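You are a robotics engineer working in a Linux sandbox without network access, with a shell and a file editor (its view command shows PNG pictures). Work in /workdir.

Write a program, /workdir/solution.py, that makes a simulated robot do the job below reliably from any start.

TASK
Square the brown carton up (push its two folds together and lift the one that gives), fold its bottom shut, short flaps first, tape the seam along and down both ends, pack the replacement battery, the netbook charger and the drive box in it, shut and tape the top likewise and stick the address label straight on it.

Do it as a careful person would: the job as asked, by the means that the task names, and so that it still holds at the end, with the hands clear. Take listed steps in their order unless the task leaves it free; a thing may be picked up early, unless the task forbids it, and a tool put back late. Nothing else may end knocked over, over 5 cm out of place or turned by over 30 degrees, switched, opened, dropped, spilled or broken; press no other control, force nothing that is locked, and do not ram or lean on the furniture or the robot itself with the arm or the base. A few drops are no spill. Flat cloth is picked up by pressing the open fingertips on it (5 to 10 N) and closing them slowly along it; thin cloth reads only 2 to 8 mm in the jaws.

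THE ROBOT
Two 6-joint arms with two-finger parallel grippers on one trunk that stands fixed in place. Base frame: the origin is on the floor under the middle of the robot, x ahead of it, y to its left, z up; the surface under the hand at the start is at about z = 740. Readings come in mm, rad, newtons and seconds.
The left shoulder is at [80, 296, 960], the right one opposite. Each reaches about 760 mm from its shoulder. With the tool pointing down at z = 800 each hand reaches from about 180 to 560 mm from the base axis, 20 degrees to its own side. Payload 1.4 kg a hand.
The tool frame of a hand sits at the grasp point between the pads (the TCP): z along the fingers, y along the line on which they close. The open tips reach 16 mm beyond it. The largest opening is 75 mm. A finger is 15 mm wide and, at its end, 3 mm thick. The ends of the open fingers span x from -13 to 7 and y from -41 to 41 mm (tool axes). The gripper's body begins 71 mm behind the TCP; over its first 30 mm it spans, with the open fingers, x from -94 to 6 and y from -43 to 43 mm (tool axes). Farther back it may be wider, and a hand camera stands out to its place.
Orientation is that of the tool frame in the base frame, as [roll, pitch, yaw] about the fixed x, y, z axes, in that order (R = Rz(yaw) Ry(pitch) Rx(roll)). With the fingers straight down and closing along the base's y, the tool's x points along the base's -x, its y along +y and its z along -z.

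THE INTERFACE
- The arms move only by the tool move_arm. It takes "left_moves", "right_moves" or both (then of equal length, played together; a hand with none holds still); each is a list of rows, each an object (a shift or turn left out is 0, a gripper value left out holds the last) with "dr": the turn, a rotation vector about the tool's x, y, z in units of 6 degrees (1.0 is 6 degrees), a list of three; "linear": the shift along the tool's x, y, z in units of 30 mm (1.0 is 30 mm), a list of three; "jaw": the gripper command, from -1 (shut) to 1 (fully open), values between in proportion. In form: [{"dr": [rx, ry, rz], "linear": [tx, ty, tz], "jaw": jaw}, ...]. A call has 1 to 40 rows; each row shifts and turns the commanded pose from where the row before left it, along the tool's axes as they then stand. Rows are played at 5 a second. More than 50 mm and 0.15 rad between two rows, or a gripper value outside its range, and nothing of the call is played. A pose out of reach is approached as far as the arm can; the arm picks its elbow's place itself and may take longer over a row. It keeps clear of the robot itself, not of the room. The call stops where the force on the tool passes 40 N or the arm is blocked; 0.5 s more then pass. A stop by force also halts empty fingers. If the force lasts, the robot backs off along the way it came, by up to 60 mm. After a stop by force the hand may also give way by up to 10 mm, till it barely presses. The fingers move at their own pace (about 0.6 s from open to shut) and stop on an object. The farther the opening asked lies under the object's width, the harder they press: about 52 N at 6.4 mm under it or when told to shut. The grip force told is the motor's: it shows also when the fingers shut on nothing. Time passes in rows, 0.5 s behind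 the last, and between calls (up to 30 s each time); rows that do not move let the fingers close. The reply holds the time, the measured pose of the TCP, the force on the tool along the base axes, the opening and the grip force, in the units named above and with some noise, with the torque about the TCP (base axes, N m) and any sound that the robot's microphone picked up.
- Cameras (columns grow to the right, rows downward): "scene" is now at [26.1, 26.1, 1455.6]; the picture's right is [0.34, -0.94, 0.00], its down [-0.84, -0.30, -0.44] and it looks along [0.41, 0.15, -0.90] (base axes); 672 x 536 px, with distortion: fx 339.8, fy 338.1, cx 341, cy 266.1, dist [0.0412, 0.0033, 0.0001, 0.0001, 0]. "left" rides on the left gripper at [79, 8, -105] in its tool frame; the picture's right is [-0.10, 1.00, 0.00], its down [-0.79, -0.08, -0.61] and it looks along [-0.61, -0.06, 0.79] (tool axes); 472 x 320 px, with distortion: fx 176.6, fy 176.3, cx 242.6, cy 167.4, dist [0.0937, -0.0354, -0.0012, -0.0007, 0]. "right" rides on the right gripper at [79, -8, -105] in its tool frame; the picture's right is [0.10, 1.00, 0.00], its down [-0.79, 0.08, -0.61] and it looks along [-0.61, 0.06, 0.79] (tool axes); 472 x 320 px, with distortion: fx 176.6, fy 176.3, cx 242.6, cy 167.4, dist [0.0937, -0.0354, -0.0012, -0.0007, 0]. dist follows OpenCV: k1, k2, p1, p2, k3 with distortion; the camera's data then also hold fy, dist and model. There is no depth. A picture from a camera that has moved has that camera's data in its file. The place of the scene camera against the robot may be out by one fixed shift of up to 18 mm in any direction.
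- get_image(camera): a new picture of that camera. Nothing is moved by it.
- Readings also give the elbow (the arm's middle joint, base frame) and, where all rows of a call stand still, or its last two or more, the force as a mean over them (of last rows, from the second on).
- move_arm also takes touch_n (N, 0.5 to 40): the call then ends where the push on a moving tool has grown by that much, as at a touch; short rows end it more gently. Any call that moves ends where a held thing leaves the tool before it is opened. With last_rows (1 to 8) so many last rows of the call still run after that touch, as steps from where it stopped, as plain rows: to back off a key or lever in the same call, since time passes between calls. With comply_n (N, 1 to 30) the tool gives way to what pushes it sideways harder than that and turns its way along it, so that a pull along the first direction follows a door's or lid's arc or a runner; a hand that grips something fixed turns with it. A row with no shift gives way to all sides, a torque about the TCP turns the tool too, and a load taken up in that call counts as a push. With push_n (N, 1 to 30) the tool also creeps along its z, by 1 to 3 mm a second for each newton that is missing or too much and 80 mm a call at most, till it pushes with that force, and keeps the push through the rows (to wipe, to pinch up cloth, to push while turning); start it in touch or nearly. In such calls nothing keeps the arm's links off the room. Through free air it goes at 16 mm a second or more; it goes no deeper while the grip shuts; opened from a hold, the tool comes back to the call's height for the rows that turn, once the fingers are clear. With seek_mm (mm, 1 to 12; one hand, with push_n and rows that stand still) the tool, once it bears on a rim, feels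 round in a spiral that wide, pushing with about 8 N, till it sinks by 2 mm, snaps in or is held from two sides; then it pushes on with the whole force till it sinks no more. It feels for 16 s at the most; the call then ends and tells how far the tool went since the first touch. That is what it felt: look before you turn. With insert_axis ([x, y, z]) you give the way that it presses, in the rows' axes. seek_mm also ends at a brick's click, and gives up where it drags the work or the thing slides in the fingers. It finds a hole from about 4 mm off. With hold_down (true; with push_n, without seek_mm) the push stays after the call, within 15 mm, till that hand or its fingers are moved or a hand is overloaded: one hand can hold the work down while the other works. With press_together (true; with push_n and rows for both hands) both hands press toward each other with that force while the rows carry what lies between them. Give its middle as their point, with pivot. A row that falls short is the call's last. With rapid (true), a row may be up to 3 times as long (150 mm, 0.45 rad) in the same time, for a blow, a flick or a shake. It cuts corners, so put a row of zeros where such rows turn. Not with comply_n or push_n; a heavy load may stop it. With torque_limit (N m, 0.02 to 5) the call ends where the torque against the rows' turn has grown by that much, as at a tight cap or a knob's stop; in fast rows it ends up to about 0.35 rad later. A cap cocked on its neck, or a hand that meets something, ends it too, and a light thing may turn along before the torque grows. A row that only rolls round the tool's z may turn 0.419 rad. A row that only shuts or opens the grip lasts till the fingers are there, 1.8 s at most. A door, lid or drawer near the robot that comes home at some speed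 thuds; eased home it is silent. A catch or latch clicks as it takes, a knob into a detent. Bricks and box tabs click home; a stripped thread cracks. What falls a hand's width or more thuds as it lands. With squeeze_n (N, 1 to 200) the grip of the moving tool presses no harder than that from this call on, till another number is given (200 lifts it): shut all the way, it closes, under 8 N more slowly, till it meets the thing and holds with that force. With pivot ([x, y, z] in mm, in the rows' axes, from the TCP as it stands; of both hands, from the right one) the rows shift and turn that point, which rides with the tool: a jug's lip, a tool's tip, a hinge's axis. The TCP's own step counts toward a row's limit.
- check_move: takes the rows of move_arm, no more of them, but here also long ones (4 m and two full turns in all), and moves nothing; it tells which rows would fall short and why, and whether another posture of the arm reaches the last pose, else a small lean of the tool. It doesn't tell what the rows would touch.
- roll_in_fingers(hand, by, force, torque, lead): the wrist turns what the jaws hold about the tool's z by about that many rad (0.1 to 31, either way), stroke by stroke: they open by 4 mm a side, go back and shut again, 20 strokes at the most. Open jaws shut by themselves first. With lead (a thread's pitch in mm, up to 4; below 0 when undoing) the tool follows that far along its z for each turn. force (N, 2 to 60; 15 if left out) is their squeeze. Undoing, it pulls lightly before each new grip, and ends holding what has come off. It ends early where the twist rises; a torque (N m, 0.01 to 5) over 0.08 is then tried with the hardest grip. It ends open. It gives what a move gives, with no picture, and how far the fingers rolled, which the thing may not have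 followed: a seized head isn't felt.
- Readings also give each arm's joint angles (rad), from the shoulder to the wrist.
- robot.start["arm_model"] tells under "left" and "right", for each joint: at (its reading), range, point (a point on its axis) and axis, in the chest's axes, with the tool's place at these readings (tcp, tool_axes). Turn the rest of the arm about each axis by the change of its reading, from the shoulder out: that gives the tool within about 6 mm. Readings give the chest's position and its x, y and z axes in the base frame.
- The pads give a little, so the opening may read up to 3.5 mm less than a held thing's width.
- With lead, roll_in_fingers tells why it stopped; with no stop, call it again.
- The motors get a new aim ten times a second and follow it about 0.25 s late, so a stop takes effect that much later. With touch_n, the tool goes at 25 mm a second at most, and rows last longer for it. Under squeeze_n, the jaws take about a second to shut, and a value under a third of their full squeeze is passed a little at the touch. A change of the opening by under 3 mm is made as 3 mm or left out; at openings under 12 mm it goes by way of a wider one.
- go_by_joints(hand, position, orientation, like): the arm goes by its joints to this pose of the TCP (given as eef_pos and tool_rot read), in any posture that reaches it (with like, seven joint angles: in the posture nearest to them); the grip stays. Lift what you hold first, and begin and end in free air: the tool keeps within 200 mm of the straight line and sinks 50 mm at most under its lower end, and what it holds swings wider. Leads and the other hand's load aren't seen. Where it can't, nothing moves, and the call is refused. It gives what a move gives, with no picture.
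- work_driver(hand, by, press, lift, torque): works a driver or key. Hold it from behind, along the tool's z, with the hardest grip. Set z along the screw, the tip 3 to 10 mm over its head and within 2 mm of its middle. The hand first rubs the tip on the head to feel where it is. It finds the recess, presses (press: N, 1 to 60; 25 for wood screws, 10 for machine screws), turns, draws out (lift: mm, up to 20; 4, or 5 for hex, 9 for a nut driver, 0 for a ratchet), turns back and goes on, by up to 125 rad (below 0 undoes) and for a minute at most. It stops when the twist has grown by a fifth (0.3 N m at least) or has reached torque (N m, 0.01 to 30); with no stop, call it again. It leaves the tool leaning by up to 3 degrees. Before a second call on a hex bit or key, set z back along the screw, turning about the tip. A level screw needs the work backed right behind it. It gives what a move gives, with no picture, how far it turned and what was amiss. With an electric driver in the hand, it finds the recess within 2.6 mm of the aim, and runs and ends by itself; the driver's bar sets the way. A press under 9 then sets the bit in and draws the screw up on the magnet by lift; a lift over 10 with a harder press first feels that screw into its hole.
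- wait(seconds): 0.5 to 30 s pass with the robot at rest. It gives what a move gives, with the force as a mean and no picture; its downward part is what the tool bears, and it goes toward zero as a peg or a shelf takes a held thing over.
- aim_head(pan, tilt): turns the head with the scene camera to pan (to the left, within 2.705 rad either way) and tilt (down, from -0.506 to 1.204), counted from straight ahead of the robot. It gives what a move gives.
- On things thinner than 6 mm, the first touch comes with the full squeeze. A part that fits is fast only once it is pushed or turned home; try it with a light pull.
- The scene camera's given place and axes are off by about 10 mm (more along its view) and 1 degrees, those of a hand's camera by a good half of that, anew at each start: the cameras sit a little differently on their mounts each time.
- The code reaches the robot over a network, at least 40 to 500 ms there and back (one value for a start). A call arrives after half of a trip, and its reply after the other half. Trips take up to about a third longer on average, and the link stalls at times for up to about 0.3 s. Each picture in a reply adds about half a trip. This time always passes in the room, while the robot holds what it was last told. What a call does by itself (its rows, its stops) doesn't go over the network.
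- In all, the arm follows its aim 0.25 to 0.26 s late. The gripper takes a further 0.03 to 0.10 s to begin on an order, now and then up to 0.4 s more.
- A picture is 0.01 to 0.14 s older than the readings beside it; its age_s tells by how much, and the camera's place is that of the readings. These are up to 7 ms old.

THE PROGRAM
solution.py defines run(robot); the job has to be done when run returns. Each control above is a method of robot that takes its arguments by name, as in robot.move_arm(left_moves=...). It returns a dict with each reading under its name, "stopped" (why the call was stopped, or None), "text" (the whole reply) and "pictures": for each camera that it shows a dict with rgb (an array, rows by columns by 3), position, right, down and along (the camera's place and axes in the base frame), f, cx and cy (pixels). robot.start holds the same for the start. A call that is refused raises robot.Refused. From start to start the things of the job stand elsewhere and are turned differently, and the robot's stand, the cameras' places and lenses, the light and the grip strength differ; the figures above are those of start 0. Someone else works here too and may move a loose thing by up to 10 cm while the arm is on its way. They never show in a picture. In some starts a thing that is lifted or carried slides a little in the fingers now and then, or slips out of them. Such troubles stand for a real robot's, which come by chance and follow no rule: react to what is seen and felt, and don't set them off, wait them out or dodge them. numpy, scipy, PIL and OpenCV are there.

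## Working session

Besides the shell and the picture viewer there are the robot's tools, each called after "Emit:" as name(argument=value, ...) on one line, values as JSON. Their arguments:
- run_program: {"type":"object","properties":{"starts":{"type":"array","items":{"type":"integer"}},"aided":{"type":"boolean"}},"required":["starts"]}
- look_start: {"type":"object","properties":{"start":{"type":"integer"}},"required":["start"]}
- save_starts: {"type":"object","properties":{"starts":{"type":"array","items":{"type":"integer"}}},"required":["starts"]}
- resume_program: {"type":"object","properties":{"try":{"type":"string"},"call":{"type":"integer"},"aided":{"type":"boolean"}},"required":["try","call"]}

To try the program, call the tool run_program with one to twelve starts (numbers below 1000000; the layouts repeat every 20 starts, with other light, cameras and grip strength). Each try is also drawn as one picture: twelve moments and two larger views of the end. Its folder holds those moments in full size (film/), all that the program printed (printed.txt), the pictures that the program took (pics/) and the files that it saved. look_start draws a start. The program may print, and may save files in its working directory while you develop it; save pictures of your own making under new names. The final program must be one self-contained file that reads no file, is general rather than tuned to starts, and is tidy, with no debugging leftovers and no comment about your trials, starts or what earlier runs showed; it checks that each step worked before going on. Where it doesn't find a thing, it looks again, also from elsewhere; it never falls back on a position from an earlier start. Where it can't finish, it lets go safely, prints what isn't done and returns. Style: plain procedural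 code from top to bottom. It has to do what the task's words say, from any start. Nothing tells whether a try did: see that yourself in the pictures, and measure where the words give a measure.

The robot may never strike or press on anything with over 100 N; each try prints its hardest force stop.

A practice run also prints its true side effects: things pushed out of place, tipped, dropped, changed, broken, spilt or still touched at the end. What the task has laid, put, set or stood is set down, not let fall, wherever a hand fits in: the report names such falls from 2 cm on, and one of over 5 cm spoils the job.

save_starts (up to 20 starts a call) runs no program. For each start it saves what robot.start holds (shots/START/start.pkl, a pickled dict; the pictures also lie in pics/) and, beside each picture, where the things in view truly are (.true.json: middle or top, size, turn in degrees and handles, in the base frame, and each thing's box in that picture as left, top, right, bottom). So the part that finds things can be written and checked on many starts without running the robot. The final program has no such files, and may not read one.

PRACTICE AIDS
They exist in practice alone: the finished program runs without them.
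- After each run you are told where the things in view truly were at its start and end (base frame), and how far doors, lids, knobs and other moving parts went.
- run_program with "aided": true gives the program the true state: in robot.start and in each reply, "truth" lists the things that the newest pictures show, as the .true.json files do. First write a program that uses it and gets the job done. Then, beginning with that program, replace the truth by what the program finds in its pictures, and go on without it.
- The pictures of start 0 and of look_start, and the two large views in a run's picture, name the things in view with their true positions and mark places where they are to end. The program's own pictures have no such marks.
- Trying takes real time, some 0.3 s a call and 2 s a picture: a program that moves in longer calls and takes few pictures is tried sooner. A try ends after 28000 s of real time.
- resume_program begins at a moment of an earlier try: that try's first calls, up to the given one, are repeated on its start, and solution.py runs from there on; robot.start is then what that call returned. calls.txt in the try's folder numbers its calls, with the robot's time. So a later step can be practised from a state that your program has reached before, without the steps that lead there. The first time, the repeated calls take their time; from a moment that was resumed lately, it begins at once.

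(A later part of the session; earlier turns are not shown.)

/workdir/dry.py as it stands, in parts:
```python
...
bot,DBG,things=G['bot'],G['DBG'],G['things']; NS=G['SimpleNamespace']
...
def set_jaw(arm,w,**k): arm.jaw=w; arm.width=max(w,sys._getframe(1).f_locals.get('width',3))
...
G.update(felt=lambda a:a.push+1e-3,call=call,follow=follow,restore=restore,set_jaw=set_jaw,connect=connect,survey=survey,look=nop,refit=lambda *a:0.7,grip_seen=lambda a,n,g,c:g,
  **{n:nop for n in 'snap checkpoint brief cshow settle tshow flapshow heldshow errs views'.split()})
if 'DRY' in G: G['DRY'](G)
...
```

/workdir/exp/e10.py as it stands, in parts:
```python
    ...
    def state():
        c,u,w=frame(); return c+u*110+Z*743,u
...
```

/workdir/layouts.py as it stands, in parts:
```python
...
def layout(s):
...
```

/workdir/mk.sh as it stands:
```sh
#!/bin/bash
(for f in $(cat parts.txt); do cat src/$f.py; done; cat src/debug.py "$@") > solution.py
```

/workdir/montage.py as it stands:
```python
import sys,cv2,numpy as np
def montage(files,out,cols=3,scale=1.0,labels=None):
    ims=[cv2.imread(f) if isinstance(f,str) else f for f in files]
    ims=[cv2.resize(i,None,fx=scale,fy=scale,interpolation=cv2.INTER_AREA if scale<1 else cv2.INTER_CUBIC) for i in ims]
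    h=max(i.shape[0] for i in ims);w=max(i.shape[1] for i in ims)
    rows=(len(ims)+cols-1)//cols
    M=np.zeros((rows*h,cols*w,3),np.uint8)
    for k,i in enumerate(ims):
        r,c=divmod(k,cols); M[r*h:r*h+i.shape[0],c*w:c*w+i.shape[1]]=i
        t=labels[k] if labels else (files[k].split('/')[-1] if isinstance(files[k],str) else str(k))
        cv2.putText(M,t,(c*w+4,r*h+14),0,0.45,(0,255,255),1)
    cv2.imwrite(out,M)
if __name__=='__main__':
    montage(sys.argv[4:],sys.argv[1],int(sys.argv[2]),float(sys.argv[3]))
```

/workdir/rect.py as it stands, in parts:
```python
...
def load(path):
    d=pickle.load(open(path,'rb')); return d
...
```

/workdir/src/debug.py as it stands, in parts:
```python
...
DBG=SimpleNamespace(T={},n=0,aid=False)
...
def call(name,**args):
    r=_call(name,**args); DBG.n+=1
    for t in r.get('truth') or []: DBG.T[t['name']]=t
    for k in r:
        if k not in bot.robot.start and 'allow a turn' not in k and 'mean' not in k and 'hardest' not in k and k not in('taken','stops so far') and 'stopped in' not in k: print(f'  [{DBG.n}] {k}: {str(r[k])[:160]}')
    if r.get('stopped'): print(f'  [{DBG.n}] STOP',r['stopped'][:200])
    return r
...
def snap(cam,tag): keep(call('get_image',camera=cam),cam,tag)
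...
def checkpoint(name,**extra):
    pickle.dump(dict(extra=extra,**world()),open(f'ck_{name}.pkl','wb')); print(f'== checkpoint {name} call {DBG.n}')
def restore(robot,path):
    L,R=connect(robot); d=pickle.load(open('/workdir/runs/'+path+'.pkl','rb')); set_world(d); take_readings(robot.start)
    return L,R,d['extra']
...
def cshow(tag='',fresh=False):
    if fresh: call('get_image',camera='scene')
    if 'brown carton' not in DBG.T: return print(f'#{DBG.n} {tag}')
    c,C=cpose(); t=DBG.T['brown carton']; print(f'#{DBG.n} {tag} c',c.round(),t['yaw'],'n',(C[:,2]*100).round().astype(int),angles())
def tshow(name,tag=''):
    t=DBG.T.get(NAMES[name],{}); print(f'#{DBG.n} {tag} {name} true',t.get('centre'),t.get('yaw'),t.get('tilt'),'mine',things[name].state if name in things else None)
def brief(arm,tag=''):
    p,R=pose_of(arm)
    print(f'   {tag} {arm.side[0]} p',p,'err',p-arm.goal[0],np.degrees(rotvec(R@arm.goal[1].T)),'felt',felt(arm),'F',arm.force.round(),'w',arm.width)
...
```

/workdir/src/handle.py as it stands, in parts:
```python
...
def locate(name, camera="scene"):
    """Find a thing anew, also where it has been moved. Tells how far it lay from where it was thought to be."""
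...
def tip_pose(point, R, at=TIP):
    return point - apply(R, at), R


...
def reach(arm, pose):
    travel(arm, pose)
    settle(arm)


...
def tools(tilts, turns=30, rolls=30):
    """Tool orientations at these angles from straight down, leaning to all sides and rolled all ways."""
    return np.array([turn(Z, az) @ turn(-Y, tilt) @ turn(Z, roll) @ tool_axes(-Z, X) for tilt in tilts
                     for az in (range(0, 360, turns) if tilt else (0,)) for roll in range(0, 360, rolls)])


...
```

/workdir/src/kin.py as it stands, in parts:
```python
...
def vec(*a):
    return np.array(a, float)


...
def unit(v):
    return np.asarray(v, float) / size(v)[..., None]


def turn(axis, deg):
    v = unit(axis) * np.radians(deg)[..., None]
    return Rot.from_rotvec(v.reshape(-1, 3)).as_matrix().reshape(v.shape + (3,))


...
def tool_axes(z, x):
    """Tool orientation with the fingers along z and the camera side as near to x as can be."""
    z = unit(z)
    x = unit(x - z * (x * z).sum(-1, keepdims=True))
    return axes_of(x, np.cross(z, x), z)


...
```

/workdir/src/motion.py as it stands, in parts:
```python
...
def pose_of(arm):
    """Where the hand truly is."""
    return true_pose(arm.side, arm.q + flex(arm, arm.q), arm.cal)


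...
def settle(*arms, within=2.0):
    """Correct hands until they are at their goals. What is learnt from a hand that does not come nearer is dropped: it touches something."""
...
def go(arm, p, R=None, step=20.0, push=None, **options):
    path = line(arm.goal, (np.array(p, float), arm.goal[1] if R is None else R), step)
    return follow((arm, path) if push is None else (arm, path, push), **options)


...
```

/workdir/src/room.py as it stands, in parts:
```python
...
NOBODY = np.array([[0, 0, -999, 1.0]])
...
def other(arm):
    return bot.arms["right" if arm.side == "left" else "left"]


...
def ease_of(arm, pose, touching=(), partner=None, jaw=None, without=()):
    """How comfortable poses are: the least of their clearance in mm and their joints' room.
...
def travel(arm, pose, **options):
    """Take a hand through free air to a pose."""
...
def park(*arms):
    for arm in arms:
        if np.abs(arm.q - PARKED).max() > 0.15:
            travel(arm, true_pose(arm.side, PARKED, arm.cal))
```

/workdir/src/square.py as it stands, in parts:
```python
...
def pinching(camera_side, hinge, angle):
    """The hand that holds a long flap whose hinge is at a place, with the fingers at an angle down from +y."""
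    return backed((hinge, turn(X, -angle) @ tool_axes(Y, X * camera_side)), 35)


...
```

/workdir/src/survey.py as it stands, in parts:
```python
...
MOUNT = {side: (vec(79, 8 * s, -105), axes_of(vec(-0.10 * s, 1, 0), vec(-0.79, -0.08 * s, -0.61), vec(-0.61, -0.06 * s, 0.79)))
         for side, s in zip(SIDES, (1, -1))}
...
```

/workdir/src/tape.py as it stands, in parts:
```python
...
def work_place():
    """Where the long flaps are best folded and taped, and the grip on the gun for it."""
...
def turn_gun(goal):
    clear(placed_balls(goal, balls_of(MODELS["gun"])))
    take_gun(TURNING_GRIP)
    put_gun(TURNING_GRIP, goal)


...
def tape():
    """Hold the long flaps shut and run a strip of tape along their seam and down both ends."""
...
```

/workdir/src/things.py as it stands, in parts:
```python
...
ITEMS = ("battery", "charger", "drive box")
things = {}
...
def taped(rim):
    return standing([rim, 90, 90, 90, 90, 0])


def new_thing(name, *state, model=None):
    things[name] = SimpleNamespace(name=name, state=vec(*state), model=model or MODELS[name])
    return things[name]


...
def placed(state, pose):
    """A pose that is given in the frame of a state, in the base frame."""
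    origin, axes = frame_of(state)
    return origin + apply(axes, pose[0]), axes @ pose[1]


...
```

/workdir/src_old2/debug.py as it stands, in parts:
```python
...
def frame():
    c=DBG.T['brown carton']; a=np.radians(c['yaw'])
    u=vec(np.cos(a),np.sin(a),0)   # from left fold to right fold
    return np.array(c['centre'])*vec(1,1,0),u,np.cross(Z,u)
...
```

```bash
cd /workdir && sed -n 75,235p src/square.py; cat src/tip.py; python - <<'E'
import json,glob
for s in range(20):
    f=glob.glob(f'/workdir/shots/{s}/pics/*scene.true.json')[0]; d=json.load(open(f)); d=d if isinstance(d,list) else d.get('things',d)
    T={t['name']:t for t in d}
    print(s,*['%s%s/%s'%(n.split()[-1][:3],[round(x) for x in T[n]['centre'][:2]],round(T[n]['yaw'])) for n in ('label feeder','red tape gun','carton leaflet') if n in T])
E
```

```text
                  axis=0)
    score = np.minimum(ease, 14) - 2 * in_way - apart(states, now) / 25 - 3 * (apart(states, now) > 0)
    return states[score.argmax()]


def open_carton(force):
    """Push the folds together and lift the right one, then press the walls over. Tells whether the carton opened."""
    left, right = bot.arms.values()
    carton = things["carton"]
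    left.jaw, right.jaw, right.point = 0, FOLD_JAW, OUTER_TIP
    for _ in range(3):
        reach(left, placed(carton.state, at_left_fold(-8, 45)))
        reach(right, placed(carton.state, at_right_fold(0, 8, 45)))
        if locate("carton", "right") < 20:
            break
    state = carton.state.copy()
    along = frame_of(state)[1][:, 0]

    def both(left_pose, right_pose, force=0.0, hold=0):
        ends = placed(state, left_pose), placed(state, right_pose)
        follow(*[(arm, line(arm.goal, end, 4) + [end] * hold, along * force * way)
                 for arm, end, way in zip((left, right), ends, (1, -1))], learn=False, rest=2)

    def height(arm):
        p, R = pose_of(arm)
        return (p + R @ arm.point)[2] - TABLE

    follow((left, line(left.goal, placed(state, at_left_fold(-7, 15)), 10)), (right, line(right.goal, placed(state, at_right_fold(0, 7, 15)), 10)))
    settle(left, right)
    both(at_left_fold(-7, -7), at_right_fold(0, 7, -8))
    low, high = height(left) + 1.5, height(right) + 8
    both(at_left_fold(-7, low + 3), at_right_fold(0, 7, high + 3))
    both(at_left_fold(-6, low), at_right_fold(0, 6, high))
    settle(left, right, within=1.0)
    for push, lift in ((6, 0), (force - 1, 0), (force, 10), (force, 20)):
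        both(at_left_fold(0, low), at_right_fold(0, 0, high + lift), push, 2)
        cshow('lift',DBG.aid)
    last, level = 10, high - 6
    for angle, push, down in ((15, 14, 0), (25, 8, 0), (45, 6, 0), (70, 5, 0), (90, 5, 0.6), (100, 6, 2)):
        way = frame_of(state)[1] @ unit(unit(-220 * X - 140 * turn(-Y, angle)[:, 0]) - Z * down)
        path = [placed(state, at_right_fold(a, 0, level)) for a in np.arange(last + 2.5, angle + 1, 2.5)]
        follow((left, [left.goal] * len(path), -along * push * (way @ along)), (right, path, way * push), learn=False)
        last = angle
        cshow('th%d'%angle,DBG.aid); brief(right); brief(left)
        if angle == 45 and abs((pose_of(right)[0] - right.goal[0] - pose_of(left)[0] + left.goal[0]) @ along) > 25:
            follow(*[(arm, [pose_of(arm)] * 3, np.zeros(3)) for arm in (left, right)], learn=False)
            go(right, *placed(state, at_right_fold(0, 5, high)), step=6, learn=False)
            for arm, way in ((right, along), (left, -along)):
                let_off(arm, way * 12 + Z * 45)
            return False
    let_off(left, -along * 25 + Z * 40)
    go(left, left.goal[0] - along * 90 + Z * 90)
    press(right, [placed(state, at_right_fold(a, 0, level)) for a in np.arange(102.5, 139, 2.5)], -Z * 5)
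    cshow('over',DBG.aid); brief(right)
    call("wait", seconds=3)
    press(right, [placed(state, at_right_fold(a, 0, level)) for a in np.arange(135, 92, -2.5)], -Z)
    let_off(right, along * 15 + Z * 50)
    right.point = TIP
    new_thing("carton", *state, 161, 0, 0, 0, 0, 0, model=lying)
    return True


def states_between(a, b, step=8.0):
    return a[:3] + (b[:3] - a[:3]) * np.r_[0, eased(int(apart(a, b) / step) + 2)][:, None]


def swept(a, b, half):
    """Balls all over the room that a box on the table takes up on its way from one state to another."""
    return placed_balls(states_between(a, b, 30), balls_of([part(Z * half[2], half, CARD)])).reshape(-1, 4)


def facing(state, goal):
    """The goal, turned by half turns to lie as near as can be to a state."""
    return np.concatenate([goal[:2] + 0 * state[..., :2], state[..., 2:3] + (goal[2] - state[..., 2:3] + 90) % 180 - 90], -1)


def landing(state, rim, wish):
    """How and where the lying carton is best stood up, near a wished state: ease, arm, side of its camera, state."""
    ends = np.vstack([grid_of(range(290, 451, 20), range(-140, 221, 20), 15 * (round(state[2] / 15) + np.arange(-8, 9))), facing(state, wish)])
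    footprint = balls_of([part(Z * 30, (113, 73, 30), CARD)], 60)
    room, in_way = room_for(ends, footprint)
    room = np.minimum(room, on_table(placed_balls(ends, footprint)).min(1) - 5)
    room = np.minimum(room, room_for((ends + state) / 2, balls_of([part(Z * 60, (113, 100, 35), CARD)], 60))[0])
    room = np.minimum(room, box_gap(placed_balls(ends, np.array([(-113, -135, 150, 0), (113, -135, 150, 0)])), CHEST).min(1))
    if rim > 120:
        room = np.minimum(room, folding_ease(ends, rim) - 3)
    cost = apart(ends, facing(ends, wish)) / (80 if rim > 120 else 12) + np.abs(ends[:, 2] - state[2]) / 60 + in_way
    options = []
    for arm in bot.arms.values():
        for camera_side in (1, -1):
            poses = landing_poses(camera_side, rim)
            ease = np.minimum(room, least_ease(arm, state[None], fork_poses(camera_side, rim), 58) + 8)
            ease = np.minimum(ease, least_ease(arm, ends, poses[::3], 42))
            ease = np.minimum(ease, least_ease(arm, (ends + state) / 2, poses[:1], 3))
            score = np.minimum(ease, 12) - cost
            options.append((score.max(), ease[score.argmax()], arm, camera_side, ends[score.argmax()]))
    return max(options, key=lambda option: option[0])[1:]


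def forking_place():
    """A place near the lying carton's where its upper flap is in easy reach."""
    now = things["carton"].state
    states = now[:3] + grid_of(range(-120, 121, 20), range(-120, 121, 20), range(-45, 46, 15))
    ease = np.max([least_ease(arm, states, fork_poses(camera_side, now[3])[::3], 58) for arm in bot.arms.values() for camera_side in (1, -1)], axis=0)
    ease = np.minimum(ease, room_for(states, balls_of(lying(now[3:]), 60))[0])
    return states[np.argmax(np.minimum(ease, 12) - apart(states, now) / 25)]


def with_jaws(arm, path, first, last):
    """Follow a path while the jaws go from one width to another, and go on if the flap rattles between them."""
    widths, done = np.linspace(first, last, len(path)), 0
    arm.jaw = last
    for _ in range(6):
        if not follow((arm, path[done:]), ramp=widths[done], learn=False, rest=2, squeeze_n=200):
            break
        done = max(done, np.argmin([size(p - arm.goal[0]) for p, _ in path]))
    if DBG.aid: flapshow(arm)


def stand_up(wish):
    """Take the lying carton by its upper flap and stand it with this flap on top. Tells whether it worked."""
    carton = things["carton"]
    rim = carton.state[3]
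    for _ in range(4):
        ease, arm, camera_side, end = landing(carton.state[:3], rim, wish)
        print('landing',ease,arm.side,camera_side,end)
        if ease < 2:
            slide("carton", forking_place(), [vec(x, 0, 146) for x in (-40, 0, 40)], 75, 3)
            continue
        clear(swept(carton.state, end, (120, 125, 30)))
        park(other(arm))
        arm.jaw = 60
        reach(arm, placed(carton.state, fork_poses(camera_side, rim)[0]))
        if still_there("carton"):
            break
    else:
        raise Trouble("the lying carton's flap is out of reach")
    state = carton.state[:3] + np.r_[frame_of(carton.state)[1][:2, 0] * 143 * np.sin(np.radians(carton.state[8])), 0]
    before, around, *closing, high = [placed(state, pose) for pose in fork_poses(camera_side, rim)]
    above, *arc, away = [placed(end, pose) for pose in landing_poses(camera_side, rim)]
    go(arm, *before, step=8)
    go(arm, *around, step=8)
    settle(arm)
    with_jaws(arm, line(around, closing[0], 3), 60, 32)
    with_jaws(arm, closing, 32, 0)
    cshow('shut',DBG.aid); print(arm.width)
    if not 1 < arm.width < 8:
        with_jaws(arm, closing[::-1] + [around], 0, 60)
        go(arm, *before, step=8)
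        return False
    go(arm, *high, step=6)
    go(arm, *above, step=10)
    settle(arm)
    cshow('hang',DBG.aid)
    go(arm, *arc[0], step=6, learn=False)
    cshow('touch',DBG.aid); brief(arm)
    with_jaws(arm, arc, 8, 42)
    cshow('down',DBG.aid); brief(arm)
    go(arm, *away, step=10)
    new_thing("carton", *end, rim, 0, 0, 0, 0, 0, model=standing)
    return True

# ---------------------------------------------------------------- tipping the carton on its side
# It tips toward +y of its frame. One hand pushes high up; the other first blocks its foot and then lets it down its fingers.


def tipped(angle, y, z):
    """A point of the carton, measured from the edge on which it turns, when it has tipped by an angle."""
    return Y * HALF[1] + turn(-X, angle) @ vec(0, y, z)


def pushing(angle):
    return tipped(angle, -2 * HALF[1] - 3, 142)


def catching(angle):
    return tipped(angle, np.interp(angle, [0, 18, 24, 36, 50], [6, 6, 11, 22, 4]), np.interp(angle, [18, 34, 50], [24, 120, 134]))


def tipped_carton(angle):
    return [part(tipped(angle, -HALF[1], 82), (113, 73, 82), CARD, axes=turn(-X, angle))]


def tipping_arms(state):
    """The arm that pushes and the one that catches."""
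    return list(bot.arms.values())[::-1 if frame_of(state)[1][1, 1] > 0 else 1]


def tipping_tools(state):
    pusher, catcher = tipping_arms(state)
    pushes = [(tipped_carton(angle), pushing(angle)) for angle in (0, 18, 42, 42, 42)]
    catches = [(tipped_carton(angle), point) for angle, point in (
        (0, catching(0)), (18, catching(18)), (40, catching(50)), (0, catching(85)), (0, catching(85) + Y * 55))]
    return best_pair(ranked_tools(pusher, state, pushes, Y - Z), ranked_tools(catcher, state, catches, -Y - Z * 0.7, tools((45, 52, 60), 15)))


def tipping_space():
    return balls_of([part((0, 82, 30), (113, 155, 30), CARD), part((0, 290, 15), (45, 55, 15), CARD)], 40)


def on_its_side(state):
    return state[..., :3] + frame_of(state)[1][..., 1] * (HALF[1] + FLAP + HALF[2])


def tipping_place(now):
    """A state near the carton's from which it can be tipped, and then taken by its flap."""
    states = now[:3] + np.vstack([grid_of(range(-160, 41, 20), range(-180, 181, 20), np.arange(-30, 31, 10) + half) for half in (0, 180)])
    cost = apart(states, facing(states, now)) / 25 + 4 * (apart(states, facing(states, now)) > 1)
    clear, in_way = room_for(states, tipping_space())
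    ease = np.min([clear - 8, room_for((states + facing(states, now)) / 2, balls_of([part(Z * 30, (113, 73, 30), CARD)], 60))[0],
                   on_table(placed_balls(states, balls_of([part(Y * 82, (113, 155, 1), CARD)], 400))).min(1) - 8], axis=0)
    states, cost, ease, in_way = (a[ease > 0] for a in (states, cost, ease, in_way))
    fork = [least_ease(arm, on_its_side(states), fork_poses(side, 94)[::3], 58) for arm in bot.arms.values() for side in (1, -1)]
    score = np.minimum(np.minimum(ease, np.max(fork, axis=0) - 5), 15) - cost - 1.5 * in_way
    best = np.argsort(-score)[:14]
    k=best[np.argmax([score[k] + min(tipping_tools(states[k])[0], 14) for k in best])]; print('tipping',states[k],'score %.0f way %d tools %.0f'%(score[k],in_way[k],tipping_tools(states[k])[0]))
    return states[best[np.argmax([score[k] + min(tipping_tools(states[k])[0], 14) for k in best])]]


def tip_over():
    """Slide the upturned carton to where there is room, and lay it on its side."""
    carton = things["carton"]
    for trial in range(5):
        state = tipping_place(carton.state)
        goal = facing(carton.state, state)
        if apart(goal, carton.state) > 1 and trial < 3:
            clear(np.vstack([swept(carton.state, goal, (113, 73, 30)), placed_balls(state, tipping_space())]))
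            trailing = 25 * unit(carton.state[:2] - goal[:2] + 1e-6) @ frame_of(goal)[1][:2, :2]
            slide("carton", goal, [vec(*trailing, 164)], 75, 4)
            continue
        state = facing(state, carton.state)
        clear(placed_balls(state, tipping_space()))
        hands = list(zip(tipping_arms(state), tipping_tools(state)[1], (pushing, catching)))
        for (arm, R, point), off in zip(hands, (-22, 22)):
            arm.jaw = 0
            reach(arm, placed(state, tip_pose(point(0) + Y * off, R)))
        if still_there("carton"):
            break
    else:
        raise Trouble("the carton does not stay in its place")
    (pusher, pusher_R, _), (catcher, catcher_R, _) = hands
    checkpoint('t'); print([(R[:,2].round(1),R[:,0].round(1)) for _,R,_ in hands])
    go(catcher, *tip_path(state, catcher_R, [catching(0)])[0], step=6)
    go(pusher, *tip_path(state, pusher_R, [pushing(0) - Y * 5])[0], step=6)
    settle(pusher, catcher)
    for a, b in ((0, 18), (18, 34), (34, 43)):
        angles = np.arange(a, b, 1.5) + 1.5
        follow((pusher, tip_path(state, pusher_R, map(pushing, angles))),
               (catcher, tip_path(state, catcher_R, map(catching, np.interp(angles, [0, 30, 40], [0, 30, 50])))), learn=False)
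        cshow('tip%d'%b,DBG.aid); brief(pusher); brief(catcher)
    follow((catcher, tip_path(state, catcher_R, map(catching, np.arange(52, 86, 2.5)))), learn=False)
    cshow('low',DBG.aid); brief(catcher)
    follow((catcher, tip_path(state, catcher_R, [catching(85) * vec(1, 1, 0) + vec(0, y, 6) for y in range(4, 61, 4)])), learn=False)
    cshow('out',DBG.aid); brief(catcher)
    new_thing("carton", *on_its_side(state), 94, 0, 0, 0, 0, 0, model=lying)
    follow(*[(arm, line(arm.goal, raised(backed(arm.goal, 30), 30))) for arm in (pusher, catcher)])
    locate("carton")
0 gun[401, -272]/11 lea[701, 211]/-87
1
2 fee[539, -207]/-71 lea[708, 96]/-90
3 fee[676, -190]/-90 gun[464, -406]/10
4 fee[604, -248]/-94 lea[709, 70]/-90
5 fee[569, -160]/-105 gun[469, -430]/-4
6 fee[636, -308]/-111 gun[488, -522]/16
7 gun[493, -474]/17 lea[725, 79]/-91
8 fee[599, -163]/-109 gun[395, -389]/19 lea[709, 170]/-90
9 fee[641, -280]/-80 gun[494, -459]/4
10 fee[626, -5]/-78 gun[541, -311]/-10
11 fee[689, -300]/-96 gun[517, -503]/7
12 fee[549, -128]/-107 gun[364, -343]/-2
13 fee[531, -182]/-98 gun[460, -357]/2
14 fee[576, -90]/-90 gun[364, -306]/10
15 gun[438, -338]/11
16
17 fee[626, -240]/-90 gun[414, -456]/10
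18
19 fee[593, -258]/-86 gun[431, -497]/11
```

```bash
cd /workdir && cat > scan11.py <<'E'
from off import *
exec(open('layouts.py').read())
def tool(pitch,cam,az=0): return turn(Z,az)@turn(X,-pitch)@tool_axes(Y,X*cam)
for s in map(int,sys.argv[1:]):
    layout(s); W,grip=work_place(); new_thing('carton',*W,model=taped(94))
    for n in ITEMS: things.pop(n,None)
    f=things['feeder'].state; print(s,'W',W,'feeder',f.round(),'gun',things['gun'].state.round())
    for arm in (L,R):
        for cam in (1,-1):
            t=[min(ease_of(arm,placed(f,tip_pose(vec(0,y,75),tool(p,cam))),('feeder',),NOBODY,30) for y in (-67,-100)) for p in (10,25,40,55)]
            l=[max(ease_of(arm,placed(W,tip_pose(vec(-43*d,y,101),tool(p,cam,-90*d))),('carton',),NOBODY,10) for y in (-28,28)) for d in (1,-1) for p in (35,50,65)]
            c=[ease_of(arm,placed(W,tip_pose(vec(0,-43*d,101),tool(p,cam,90-90*d))),('carton',),NOBODY,10) for d in (1,-1) for p in (35,50,65)]
            print('  ',arm.side[0],cam,'take',np.round(t).clip(-9).astype(int),'lay',np.round(l).clip(-9).astype(int),'cross',np.round(c).clip(-9).astype(int))
E
export OMP_NUM_THREADS=1 OPENBLAS_NUM_THREADS=1; (python scan11.py 0 1 2 4 5 6 > tmp/a.txt &) ; python scan11.py 9 11 12 13 17 > tmp/b.txt; sleep 8; cat tmp/a.txt tmp/b.txt
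```

```text
work [470.   0. 150.] [ 5.4 24.3 27.1] 63.914756078739615 17.311515732649823
9 W [470.   0. 150.] feeder [ 644. -286.  -80.] gun [ 495. -465.    5.]
   l 1 take [-9 -9 -9 -9] lay [-9 -9 -9 30 45 45] cross [-9 -9 -9 -9 -9 -9]
   l -1 take [-9 -9 -9 -9] lay [-9 -9 -9 30 47 64] cross [-9 -9 -9 -9 -9 -9]
   r 1 take [-9 35 35 34] lay [-9 -9 -9 30 46 37] cross [-9 -9 -9 14  9  8]
   r -1 take [-9 26 49 64] lay [-9 -9 -9 -9 -9 -9] cross [-9 -9 -9 56 62 70]
work [470. -80. 155.] [-67.1  14.   22.6] 92.11288771558917 18.985164221843235
11 W [470. -80. 155.] feeder [ 685. -305.  -96.] gun [ 516. -509.    7.]
   l 1 take [-9 -9 -9 -9] lay [-9 -9 -9 28 25 23] cross [-9 -9 -9 -9 -9 -9]
   l -1 take [-9 -9 -9 -9] lay [-9 -9 -9 31 47 64] cross [-9 -9 -9 -9 -9 -9]
   r 1 take [ 0  0 13 34] lay [-9 -9 -9 30 47 63] cross [-9 -9 -9 -9 -9 -9]
   r -1 take [-4 18 39 39] lay [-9 -9 -9 -9 -9 -9] cross [-9 -9 -9 56 62 70]
work [425.  40. 180.] [-68.6   6.   14.7] 21.68843514248965 -2.5982519477164345
12 W [425.  40. 180.] feeder [ 550. -128. -106.] gun [ 367. -346.   -1.]
   l 1 take [-9 -9  1  3] lay [-9 -9 -9 -9 -9 -9] cross [51 62 61 -9 -9 -9]
   l -1 take [-9 14 36 44] lay [-9 -9 -9 30 46 63] cross [-9 -9 -9 -9 -9 -9]
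   r 1 take [-9 -9 -1 16] lay [-9 -9 -9 30 47 64] cross [-9 -9 -9 -9 -9 -9]
   r -1 take [-9 -9 -9 -9] lay [-9 -9 -9 -9 -9 -9] cross [-9 -9 -9 42 59 60]
work [455.  20. 150.] [ 8.5 13.9 14.4] 21.19653748873351 12.305172266232475
13 W [455.  20. 150.] feeder [ 538. -187.  -98.] gun [ 468. -363.    2.]
   l 1 take [21 -9 -9 -9] lay [-9 -9 -9 30 47 48] cross [-9 -9 -9 -9 -9 -9]
   l -1 take [19 41 16 -9] lay [-9 -9 -9 30 47 64] cross [-9 -9 -9 -9 -9 -9]
   r 1 take [-9 35 39 48] lay [-9 -9 -9 30 38 32] cross [-9 -9 -9 18 14 13]
   r -1 take [-9 17  9  7] lay [-9 -9 -9 -9 -9 -9] cross [-9 -9 -9 43 62 70]
work [500.  40. 160.] [ 5.7 22.4 22. ] 41.55478591767915 24.3001385826641
17 W [500.  40. 160.] feeder [ 632. -240.  -90.] gun [ 419. -456.   10.]
   l 1 take [11 -9 -9 -9] lay [-9 -9 -9 31 38 37] cross [-9 -9 -9 -9 -9 -9]
   l -1 take [-9 -9 -9 -9] lay [-9 -9 -9 30 47 64] cross [-9 -9 -9 -9 -9 -9]
   r 1 take [-9 40 58 60] lay [-9 -9 -9 30 42 23] cross [-9 -9 -9  0 -9 -9]
   r -1 take [-9 33 39 39] lay [-9 -9 -9 -9 -9 -9] cross [-9 -9 -9 56 63 57]
```

```bash
cd /workdir && sleep 5; cat tmp/a.txt | grep -v "^   l 1"
```

```text
(no output)
```

```bash
cd /workdir && sleep 20; cat tmp/a.txt; cat src/vision.py
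```

```text
work [455.  80. 155.] [ 9.4 11.7 12.9] 19.822600058993764 2.293486830161399
0 W [455.  80. 155.] feeder [ 635.  -98. -101.] gun [ 394. -280.   11.]
   l 1 take [-9 -9  0  6] lay [-9 -9 -9 30 47 51] cross [-9 -9 10 -9 -9 -9]
   l -1 take [-9 14 37 -9] lay [-9 -9 -9 30 47 63] cross [-9 -9 -9 -9 -9 -9]
   r 1 take [-9 -9 -1 13] lay [-9 -9 -9 14 11 -9] cross [-9 -9 -9 19 14 13]
   r -1 take [-9  7 -9 -9] lay [-9 -9 -9 -9 -9 -9] cross [-9 -9 -9 56 62 70]
work [470.   0. 150.] [ 5.4 24.3 27.1] 105.8697714082855 17.311515732649823
1 W [470.   0. 150.] feeder [ 745. -127.  -70.] gun [ 579. -333.   -6.]
   l 1 take [-9 -9 -9 -9] lay [-9 -9 -9 30 45 45] cross [-9 -9 -9 -9 -9 -9]
   l -1 take [-9 -9 -9 -9] lay [-9 -9 -9 30 47 64] cross [-9 -9 -9 -9 -9 -9]
   r 1 take [-9 -9  8 32] lay [-9 -9 -9 30 46 37] cross [-9 -9 -9 14  9  8]
   r -1 take [-9 16 43 34] lay [-9 -9 -9 -9 -9 -9] cross [-9 -9 -9 56 62 70]
work [455.  20. 150.] [ 8.5 13.9 19.2] 25.467938408086933 12.305172266232475
2 W [455.  20. 150.] feeder [ 537. -212.  -72.] gun [ 430. -449.   -7.]
   l 1 take [-9 -9 -9 -9] lay [-9 -9 -9 30 47 48] cross [-9 -9 -9 -9 -9 -9]
   l -1 take [-9 -9 -9 -9] lay [-9 -9 -9 30 47 64] cross [-9 -9 -9 -9 -9 -9]
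   r 1 take [-9  4 28 36] lay [-9 -9 -9 30 38 32] cross [-9 -9 -9 18 14 13]
   r -1 take [-9 19 37 57] lay [-9 -9 -9 -9 -9 -9] cross [-9 -9 -9 55 62 70]
work [455. -20. 145.] [ 5.9 17.9 22.5] 32.450451068443364 12.531394091330746
4 W [455. -20. 145.] feeder [ 610. -247.  -94.] gun [ 445. -472.   -2.]
   l 1 take [20 -9 -9 -9] lay [-9 -9 -9 30 47 49] cross [-9 -9 -9 -9 -9 -9]
   l -1 take [-9 -9 -9 -9] lay [-9 -9 -9 30 47 63] cross [-9 -9 -9 -9 -9 -9]
   r 1 take [-9 21 26 37] lay [-9 -9 -9 30 41 38] cross [-9 -9 -9 20 16 15]
   r -1 take [-9 27 32 31] lay [-9 -9 -9 -9 -9 -9] cross [-9 -9 -9 55 62 70]
work [500.  40. 155.] [10.4 21.7 21.3] 28.969914023894447 17.677244172972607
5 W [500.  40. 155.] feeder [ 569. -165. -105.] gun [ 468. -437.   -4.]
   l 1 take [18 14  4 -9] lay [-9 -9 -9 30 46 46] cross [-9 -9 -9 -9 -9 -9]
   l -1 take [ 9 25 44 -9] lay [-9 -9 -9 30 47 64] cross [-9 -9 -9 -9 -9 -9]
   r 1 take [17 16 25 39] lay [-9 -9 -9 31 26 11] cross [-9 -9 -9  9  3  1]
   r -1 take [-9  4 -9 -9] lay [-9 -9 -9 -9 -9 -9] cross [-9 -9 -9 42 62 67]
work [470.   0. 150.] [ 5.4 24.3 27.1] 112.604677931491 17.311515732649823
6 W [470.   0. 150.] feeder [ 644. -317. -111.] gun [ 488. -529.   16.]
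   l 1 take [-9 -9 -9 -9] lay [-9 -9 -9 30 45 45] cross [-9 -9 -9 -9 -9 -9]
   l -1 take [-9 -9 -9 -9] lay [-9 -9 -9 30 47 64] cross [-9 -9 -9 -9 -9 -9]
   r 1 take [13 45 52 62] lay [-9 -9 -9 30 46 37] cross [-9 -9 -9 14  9  8]
   r -1 take [-9 23 16 12] lay [-9 -9 -9 -9 -9 -9] cross [-9 -9 -9 56 62 70]

# ---------------------------------------------------------------- seeing

# How brightness, green / blue and red / green change from a part of each kind to what lies round it.
CONTRAST = np.array([(1.2, 0.6, 0.6), (-1.3, 0, 0), (0.8, 11, -18), (0.2, 0.6, -2), (0, 1.8, -0.5), (-2.5, 1.5, 0), (0, -1, -4.5)])


def view_from(reply, camera):
    picture = reply["pictures"][camera]
    rgb = cv2.GaussianBlur(picture["rgb"].astype(np.float32), (0, 0), 0.7) + 8
    view = SimpleNamespace(
        camera=camera, f=vec(picture["f"], picture.get("fy", picture["f"])), c=vec(picture["cx"], picture["cy"]),
        dist=np.array(picture.get("dist", [0.0] * 5)), position=np.array(picture["position"], float),
        axes=Rot.from_matrix(axes_of(picture["right"], picture["down"], picture["along"])).as_matrix(),
        colours=np.dstack([rgb.mean(2), np.log(rgb[..., 1] / rgb[..., 2]), np.log(rgb[..., 0] / rgb[..., 1])]),
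        arms={side: (arm.q + flex(arm, arm.q), arm.width) for side, arm in bot.arms.items()}, nudge=np.zeros(6))
    if camera in SIDES:
        p, R = forward(camera, bot.arms[camera].q)[:2]
        view.position, view.axes = (view.position - p) @ R, R.T @ view.axes
    return view


def look(camera):
    call("wait", seconds=0.5)
    return view_from(call("get_image", camera=camera), camera)


def shifted(pose, by):
    return pose[0] + by[:3], Rot.from_rotvec(by[3:]).as_matrix() @ pose[1]


def camera_pose(view):
    if view.camera == "scene":
        return shifted((view.position, view.axes), bot.scene_cal + view.nudge)
    cal = bot.arms[view.camera].cal
    p, R = true_pose(view.camera, view.arms[view.camera][0], cal)
    position, axes = shifted((view.position, view.axes), cal[9:])
    return shifted((p + R @ position, R @ axes), view.nudge)


def project(view, pose, points):
    d = (points - pose[0]) @ pose[1]
    x, y = np.moveaxis(d[..., :2] / np.maximum(d[..., 2:], 1e-3), -1, 0)
    k1, k2, p1, p2, k3 = view.dist
    r2 = np.minimum(x * x + y * y, 3.0)
    g = 1 + r2 * (k1 + r2 * (k2 + r2 * k3))
    bent = np.stack([x * g + 2 * p1 * x * y + p2 * (r2 + 2 * x * x), y * g + p1 * (r2 + 2 * y * y) + 2 * p2 * x * y], -1)
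    return np.where(x[..., None] ** 2 + y[..., None] ** 2 < 4, view.c + view.f * bent, -99)


def sample(image, pixels, blank=0):
    at = pixels.reshape(-1, 2).astype(np.float32)
    padded = np.resize(at, (len(at) // 1000 + 1, 1000, 2))
    values = cv2.remap(image, padded, None, cv2.INTER_LINEAR, borderValue=blank)
    return values.reshape((-1,) + image.shape[2:])[:len(at)].reshape(pixels.shape[:-1] + image.shape[2:])


def hit_distance(eye, rays, box):
    """How far along unit rays a box is met (infinite where it is not)."""
    start, way = (eye - box[0]) @ box[1], rays @ box[1] + 1e-9
    a, b = (-box[2] - start) / way, (box[2] - start) / way
    enter, leave = np.minimum(a, b).max(-1), np.maximum(a, b).min(-1)
    return np.where((enter < leave) & (leave > 0), enter, np.inf)


def open_pixels(view):
    """1 where the robot itself is not in the picture, else 0."""
    rows, columns = view.colours.shape[:2]
    grid = np.dstack(np.meshgrid(np.arange(1.5, columns, 4), np.arange(1.5, rows, 4)))
    flat = cv2.undistortPoints(((grid - view.c) / view.f).reshape(-1, 1, 2), np.eye(3), view.dist)[:, 0]
    eye, axes = camera_pose(view)
    rays = unit(np.c_[flat, np.ones(len(flat))]) @ axes.T
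    balls = np.vstack([body(bot.arms[side], q, width, holds=()) for side, (q, width) in view.arms.items()])
    to = balls[:, :3] - eye
    balls, to = balls[size(to) > balls[:, 3] + 25], to[size(to) > balls[:, 3] + 25]
    clear = (rays @ to.T < np.sqrt(size(to) ** 2 - (balls[:, 3] + 2) ** 2)).all(1) & np.isinf(hit_distance(eye, rays, CHEST))
    mask = cv2.resize(clear.reshape(grid.shape[:2]).astype(np.float32), (columns, rows))
    return cv2.erode(mask, np.ones((7, 7)), borderValue=0)


def silhouette(piece, eye, spacing):
    """Points round a part as it is seen from the eye, with the outward direction at each."""
    middle, axes, half, _, bevel = piece
    a = np.radians(np.arange(5.625, 360, 11.25))
    ring = np.c_[np.cos(a), np.sin(a)] * bevel + np.sign(np.c_[np.cos(a), np.sin(a)]) * (half[:2] - bevel)
    corners = middle + np.vstack([np.c_[ring, np.full(len(a), z)] for z in (-half[2], half[2])]) @ axes.T
    d = (corners - eye) @ tool_axes(middle - eye, vec(0.6, 0.7, 0.3))
    hull = cv2.convexHull((1000 * d[:, :2] / np.maximum(d[:, 2:], 1)).astype(np.float32), returnPoints=False)[:, 0]
    start, edge = corners[hull], corners[np.roll(hull, -1)] - corners[hull]
    ends = np.cumsum(size(edge))
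    at = np.arange(spacing / 2, ends[-1], spacing)
    i = np.searchsorted(ends, at)
    points = start[i] + edge[i] * (1 - (ends[i] - at) / size(edge[i]))[:, None]
    outward = unit(np.cross(edge[i], points - eye))
    return points, outward * np.sign(((points - middle) * outward).sum(1))[:, None]


def outline(parts, eye, spacing, others=(), inner=False):
    """Visible edge points of a thing's parts: the points, their outward directions and the number of their part.

    Edges of card that are seen against other card count only if inner is set; then it is also told which these are."""
    points, outward = zip(*[silhouette(piece, eye, spacing) for piece in parts])
    number = np.repeat(np.arange(len(parts)), [len(p) for p in points])
    points, outward = np.vstack(points), np.vstack(outward)
    kinds, faces = (np.array([piece[i] for piece in parts])[number] for i in (3, 1))
    rays, far = unit(points + 4 * outward - eye), size(points - eye)
    keep, within = kinds != UNSEEN, np.zeros(len(points), bool)
    for k, piece in enumerate(list(parts) + list(others)):
        met = hit_distance(eye, rays, (piece[0], piece[1], piece[2] - piece[4] * vec(0.12, 0.12, 0)))
        met[number == k] = np.inf
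        flush = (np.abs(faces[:, :, 2] @ piece[1][:, 2]) > 0.95) & (met < far + 25)
        alike = (kinds == piece[3]) & np.isfinite(met)
        keep &= np.where(alike, inner & (kinds == CARD) & ~flush & (met > far - 5), met > far - 1)
        within |= alike
    return (points[keep], outward[keep], number[keep], within[keep])[:3 + inner]


def contrast(view, pose, parts, points, outward, number, mask, wood=None):
    """How much the picture looks like an edge at each point, from -1 to 1, and how far the point is in view."""
    narrow = np.array([piece[2][:2].min() for piece in parts])[number, None]
    depth = np.minimum(narrow, 5 + narrow / 14)
    inside, outside = project(view, pose, points - outward * depth), project(view, pose, points + outward * np.maximum(depth, 6))
    inner, outer = sample(view.colours, inside, 1), sample(view.colours, outside, 1)
    weights, seen = CONTRAST[[parts[k][3] for k in number]], sample(mask, inside)
    fits = [np.clip((differ(inner, around) * weights).sum(-1), -1, 1) for around in (outer, outer if wood is None else wood)]
    return (fits[0] + fits[1]) / 2 * seen, seen


def differ(inner, outer):
    change = outer - inner
    change[..., 0] = np.log(np.maximum(outer[..., 0], 1) / np.maximum(inner[..., 0], 1))
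    return change


def wood_colour(view, pose, mask):
    pixels = project(view, pose, np.dstack(np.meshgrid(np.arange(250, 620, 10.0), np.arange(-500, 280, 10.0), TABLE)).reshape(-1, 3))
    pixels = pixels[sample(mask, pixels) > 0.99]
    return np.median(sample(view.colours, pixels), axis=0) if len(pixels) > 600 else None


def other_parts(thing):
    return [piece for t in things.values() if t is not thing for piece in parts_of(t)]


def search(view, thing, xs, ys, yaws):
    """Put the thing at that place within the ranges where the picture fits it best, and tell how well."""
    pose, mask, best = camera_pose(view), open_pixels(view), (-1.0, thing.state)
    for piece in other_parts(thing):
        cv2.fillConvexPoly(mask, project(view, pose, silhouette(piece, pose[0], 5)[0]).round().astype(np.int32), 0)
    wood = wood_colour(view, pose, mask)
    tiles = [np.array_split(np.arange(*span, 5.0), np.ceil((span[1] - span[0]) / 170)) for span in (xs, ys)]
    for tile in [np.dstack(np.meshgrid(x, y, 0.0)).reshape(-1, 3) for x in tiles[0] for y in tiles[1]]:
        middle = tile.mean(0)
        for yaw in yaws:
            parts = parts_of(thing, np.r_[middle[:2], yaw, thing.state[3:]])
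            points, outward, number = outline(parts, pose[0], max(p[2].max() for p in parts) / 5)
            fit, seen = contrast(view, pose, parts, points + (tile - middle)[:, None], outward, number, mask, wood)
            score = fit.sum(1) / np.maximum(seen.sum(1), 0.7 * len(points))
            if score.max() > best[0]:
                best = score.max(), np.r_[tile[score.argmax(), :2], yaw, thing.state[3:]]
    thing.state = best[1]
    return best[0]


def edge_marks(view, thing, mask, reach):
    """Where the picture shows the thing's edges, looking up to reach pixels from where they should be."""
    pose, parts = camera_pose(view), parts_of(thing)
    spacing = 4.5 * size(parts[0][0] - pose[0]) / view.f[0]
    edges = outline(parts, pose[0], spacing, other_parts(thing), True)
    points, outward, number, within = (one[sample(mask, project(view, pose, edges[0])) > 0.99] for one in edges)
    pixels = project(view, pose, points)
    along = unit(project(view, pose, points + unit(np.cross(outward, points - pose[0]))) - pixels)
    normal = along[:, ::-1] * vec(1, -1)
    normal *= np.sign(((project(view, pose, points + outward) - pixels) * normal).sum(1))[:, None]
    offsets = np.arange(-reach - 1, reach + 2)
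    profile = sum(sample(view.colours, (pixels + k * along)[:, None] + offsets[:, None] * normal[:, None], 1) for k in (-1.5, 0, 1.5)) / 3
    change = profile[:, 2:] - profile[:, :-2]
    change[..., 0] /= maximum_filter1d(profile[..., 0], 9, axis=1)[:, 1:-1] + 1
    strength = (change * CONTRAST[[parts[k][3] for k in number], None].reshape(-1, 1, 3)).sum(-1)
    card = np.array([parts[k][3] == CARD for k in number], bool)
    strength[card] = np.maximum(strength[card] * ~within[card, None], 1.3 * np.abs(change[card, :, 0]))
    peak = np.pad((strength[:, 1:-1] >= strength[:, :-2]) & (strength[:, 1:-1] >= strength[:, 2:]), ((0, 0), (1, 1)))
    k = np.clip((peak * strength * np.exp(-(offsets[1:-1] / reach) ** 2)).argmax(1), 1, 2 * reach - 1)
    before, top, after = (strength[np.arange(len(k)), k + i] for i in (-1, 0, 1))
    shift = k - reach + np.clip((before - after) / np.minimum(2 * (before - 2 * top + after), -1e-6), -1, 1)
    weight = np.clip((top - 0.08) / 0.25, 0, 1) * peak[np.arange(len(k)), k]
    own = np.array([(point - parts[k][0]) @ parts[k][1] for point, k in zip(points, number)]).reshape(-1, 3)
    return SimpleNamespace(own=own, number=number, pixels=pixels + shift[:, None] * normal, normal=normal, weight=weight)


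def edge_errors(view, pose, parts, marks):
    middles, axes = (np.array([p[i] for p in parts])[marks.number] for i in (0, 1))
    return ((project(view, pose, middles + apply(axes, marks.own)) - marks.pixels) * marks.normal).sum(1)


def adjust(views, shown, free, reaches=(6, 4, 3), more=list):
    """Change the free arrays till the edges of the shown things lie where the views have them.

    Each entry of free is (array, expected values, their spread); more gives further errors to make small.
    Tells the share of edges that fit in each view."""
    expected, spread = (np.concatenate([np.broadcast_to(f[i], f[0].shape) for f in free]) for i in (1, 2))

    def errors(x):
        for (array, _, _), values in zip(free, np.split(expected + x * spread, np.cumsum([len(f[0]) for f in free]))):
            array[:] = values
        parts = [parts_of(thing) for thing in shown]
        return [np.concatenate([edge_errors(view, pose, p, m) for p, m in zip(parts, row)])
                for view, pose, row in zip(views, map(camera_pose, views), marks)] + [np.ravel(more())]

    x = (np.concatenate([f[0] for f in free]) - expected) / spread
    for reach in reaches:
        marks = [[edge_marks(view, thing, mask, reach) for thing in shown] for view, mask in zip(views, map(open_pixels, views))]
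        weights = [np.concatenate([m.weight for m in row]) for row in marks] + [np.full(np.size(more()), 30.0)]
        e = np.concatenate(errors(x))
        slope = np.column_stack([(np.concatenate(errors(x + 1e-3 * step)) - e) / 1e-3 for step in np.eye(len(x))])
        change = np.zeros(len(x))
        for scale in np.geomspace(reach, max(0.5, reach / 6), 8):
            w = np.concatenate(weights) / (1 + ((e + slope @ change) / scale) ** 2)
            change = -np.linalg.solve(slope.T @ (slope * w[:, None]) + np.eye(len(x)), slope.T @ (e * w) + x)
        x = x + change
        left = errors(x)
    return [((np.abs(e) < 1) & (w > 0.2)).sum() / max(len(e), 20) for e, w in zip(left[:-1], weights)]
```

```bash
cd /workdir && cat > src/label.py <<'E'

# ---------------------------------------------------------------- the label
# It is pinched at the end that sticks out of the feeder, along -y of the feeder's frame.

def at_label(camera_side, pitch, y, z=0):
    return tip_pose(vec(0, y - 67, 75 + z), pinching(camera_side, Z, pitch)[1])


def take_label(arm, camera_side, pitch):
    feeder = things["feeder"]
    park(other(arm))
    arm.jaw = 30
    reach(arm, placed(feeder.state, at_label(camera_side, pitch, -36, 6)))
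    locate("feeder", arm.side); tshow('feeder')
    go(arm, *placed(feeder.state, at_label(camera_side, pitch, -28)), step=6)
    settle(arm)
    go(arm, *placed(feeder.state, at_label(camera_side, pitch, 0)), step=5); brief(arm); snap(arm.side,'l0')
    set_jaw(arm, 0, squeeze_n=40); brief(arm); snap(arm.side,'l1')
    for y, z in ((-4, 12), (-20, 35), (-50, 70), (-60, 130)):
        go(arm, *placed(feeder.state, at_label(camera_side, pitch, y, z)), step=6, learn=False); brief(arm); snap(arm.side,'l2_%d'%z); lshow()
E
cat >> src/debug.py <<'E'
def lshow(): print('     label',{k:v for k,v in DBG.T['address label'].items() if k not in('name','box')})
def watch(arm,target,tag,far=230,way=None):
    R=tools((0,20,40,60,75),30,30); mp,ma=MOUNT[arm.side]; ray=R@(ma@unit(vec(0,-.3,1))); p=target-ray*far-R@mp
    e=np.minimum(ease_of(arm,(p,R)),25)+(0 if way is None else 20*ray@unit(way)); k=e.argmax(); travel(arm,(p[k],R[k])); call('wait',seconds=.5); snap(arm.side,tag)
E
echo "kin motion things room vision survey handle square fold tape tip pack label" > parts.txt
cat > exp/f9.py <<'E'
def run(robot):
    L,R,_=restore(robot,'069_start33/ck_o'); DBG.aid=True
    tape(); cshow('taped',True); checkpoint('p')
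    watch(L,vec(*things['carton'].state[:2],837),'top',260,-Z); park(L)
    turn_gun(bot.home); checkpoint('q')
    take_label(R,1,40); checkpoint('r')
    p,Q=pose_of(R); watch(L,p+Q@vec(0,0,60),'side',220,-Y); snap('scene','sc'); lshow()
    go(R,R.goal[0],turn(np.cross(Q[:,2],Z),30)@Q,step=8); snap('left','side2'); snap('right','own2'); lshow()
E
./mk.sh exp/f9.py && export OMP_NUM_THREADS=1 OPENBLAS_NUM_THREADS=1 && sed -i "s/errs views'/errs views lshow nearest'/" dry.py && timeout 500 python dry.py 2>&1 | grep -v "^   (" | tail -12 | cut -c1-200
```

```text
take gun right 21.5
55.00000000000001 [ 43.1  -0.  106.2]
take gun right 21.5
   !! 908 ['go', 'take_label', 'run'] ['r'] margin 39 trunk 99 arms 99 fixed 1 
   !! 909 ['go', 'take_label', 'run'] ['r'] margin 43 trunk 99 arms 99 fixed 1 
dry end, calls 915 cpu 2
```

Emit:
resume_program(try="069_start33", call=846, aided=true)

```text
start 33: the program crashed; ended at 1890 s after 17 calls; force stops 0; side effects: spares carton back top is still touched; spares carton front top is still touched; tape gun is still touched; picture: runs/070_start33/film.png
truly, at the start (base frame, mm): brown carton middle [249.0, 105.0, 742.0], turned -74.0 degrees; replacement battery middle [371.0, 323.0, 749.0], turned 168.0 degrees; brown carton inside top [211.0, 94.0, 813.0], turned -74.0 degrees; netbook charger middle [498.0, 48.0, 754.0], turned 109.0 degrees; drive box middle [516.0, 206.0, 751.0], turned 175.0 degrees; address label middle [506.0, -178.0, 815.0], turned -98.0 degrees; brown carton back wall middle [287.0, -30.0, 751.0], turned to 178.0 degrees (shut 90.0, open 0.0); brown carton back bottom flap middle [209.0, -52.0, 751.0], turned to 0.0 degrees (shut 90.0, open 0.0); brown carton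 back top flap middle [366.0, -8.0, 751.0], turned to 0.0 degrees (shut 90.0, open 0.0); brown carton left top flap middle [313.0, 165.0, 748.0], turned to 0.0 degrees (shut 90.0, open 0.0); brown carton front bottom flap middle [171.0, 83.0, 742.0], turned to 0.0 degrees (shut 90.0, open 0.0); brown carton left wall middle [238.0, 143.0, 748.0], turned to 2.0 degrees (shut 90.0, open 0.0); brown carton front top flap middle [328.0, 127.0, 742.0], turned to 0.0 degrees (shut 90.0, open 0.0); brown carton left bottom flap middle [164.0, 122.0, 748.0], turned to 0.0 degrees (shut 90.0, open 0.0); label feeder middle [531.0, -182.0, 777.0], turned -98.0 degrees; red tape gun middle [460.0, -357.0, 769.0], turned 2.0 degrees
truly, at the end (base frame, mm): address label middle [506.0, -178.0, 815.0], turned -98.0 degrees; brown carton left top flap middle [349.0, 28.0, 829.0], turned to 90.3 degrees (shut 90.0, open 0.0); red tape gun middle [579.0, -22.0, 1026.0], turned -6.0 degrees; brown carton front top flap middle [429.0, 49.0, 833.0], turned to 89.6 degrees (shut 90.0, open 0.0); brown carton back top flap middle [418.0, -22.0, 833.0], turned to 90.4 degrees (shut 90.0, open 0.0); brown carton left wall middle [314.0, 34.0, 787.0], turned to 88.7 degrees (shut 90.0, open 0.0); brown carton back wall middle [411.0, -57.0, 787.0], turned to 91.3 degrees (shut 90.0, open 0.0); brown carton right top flap middle [498.0, -2.0, 829.0], turned to 90.3 degrees (shut 90.0, open 0.0); label feeder middle [531.0, -182.0, 777.0], turned -98.0 degrees; carton leaflet middle [699.0, 118.0, 873.0], turned -92.0 degrees
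truly, parts that move: brown carton back wall turns from 90 (shut) to 0 (open) degrees: 178 at the start, 91.3 to 178 on the way, 91.3 at the end; brown carton back bottom flap turns from 90 (shut) to 0 (open) degrees: 0 at the start, 0 to 90.3 on the way, 90 at the end; brown carton back top flap turns from 90 (shut) to 0 (open) degrees: 0 at the start, -3.7 to 90.4 on the way, 90.4 at the end; brown carton left top flap turns from 90 (shut) to 0 (open) degrees: 0 at the start, -4.9 to 146.7 on the way, 90.3 at the end; brown carton front bottom flap turns from 90 (shut) to 0 (open) degrees: 0 at the start, 0 to 90.3 on the way, 90 at the end; brown carton left wall turns from 90 (shut) to 0 (open) degrees: 2 at the start, 2 to 88.7 on the way, 88.7 at the end; brown carton front top flap turns from 90 (shut) to 0 (open) degrees: 0 at the start, -0.1 to 90.3 on the way, 89.6 at the end; brown carton left bottom flap turns from 90 (shut) to 0 (open) degrees: 0 at the start, 0 to 90 on the way, 89.7 at the end
take gun right 21.8
  [863] left hand out of reach, approached as far as the arm can: row 8 (row 8: the arm would meet the robot's body; short by 5.0 mm and 0.0 rad)
    l p [369.3  35.2 849.5] err [-5.5  3.4 -6.1] [ 1.2  1.7 -0.5] felt [-0.  0.  0.] F [ 0.  0. 16.] w 38.6
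55.00000000000001 [ 43.1  -0.  106.2]
Traceback (most recent call last):
  File "solution.py", line 2181, in run
    tape(); cshow('taped',True); checkpoint('p')
    ~~~~^^
  File "solution.py", line 1849, in tape
    raise Trouble("the long flaps could not be held shut")
<run_path>.Trouble: the long flaps could not be held shut
```

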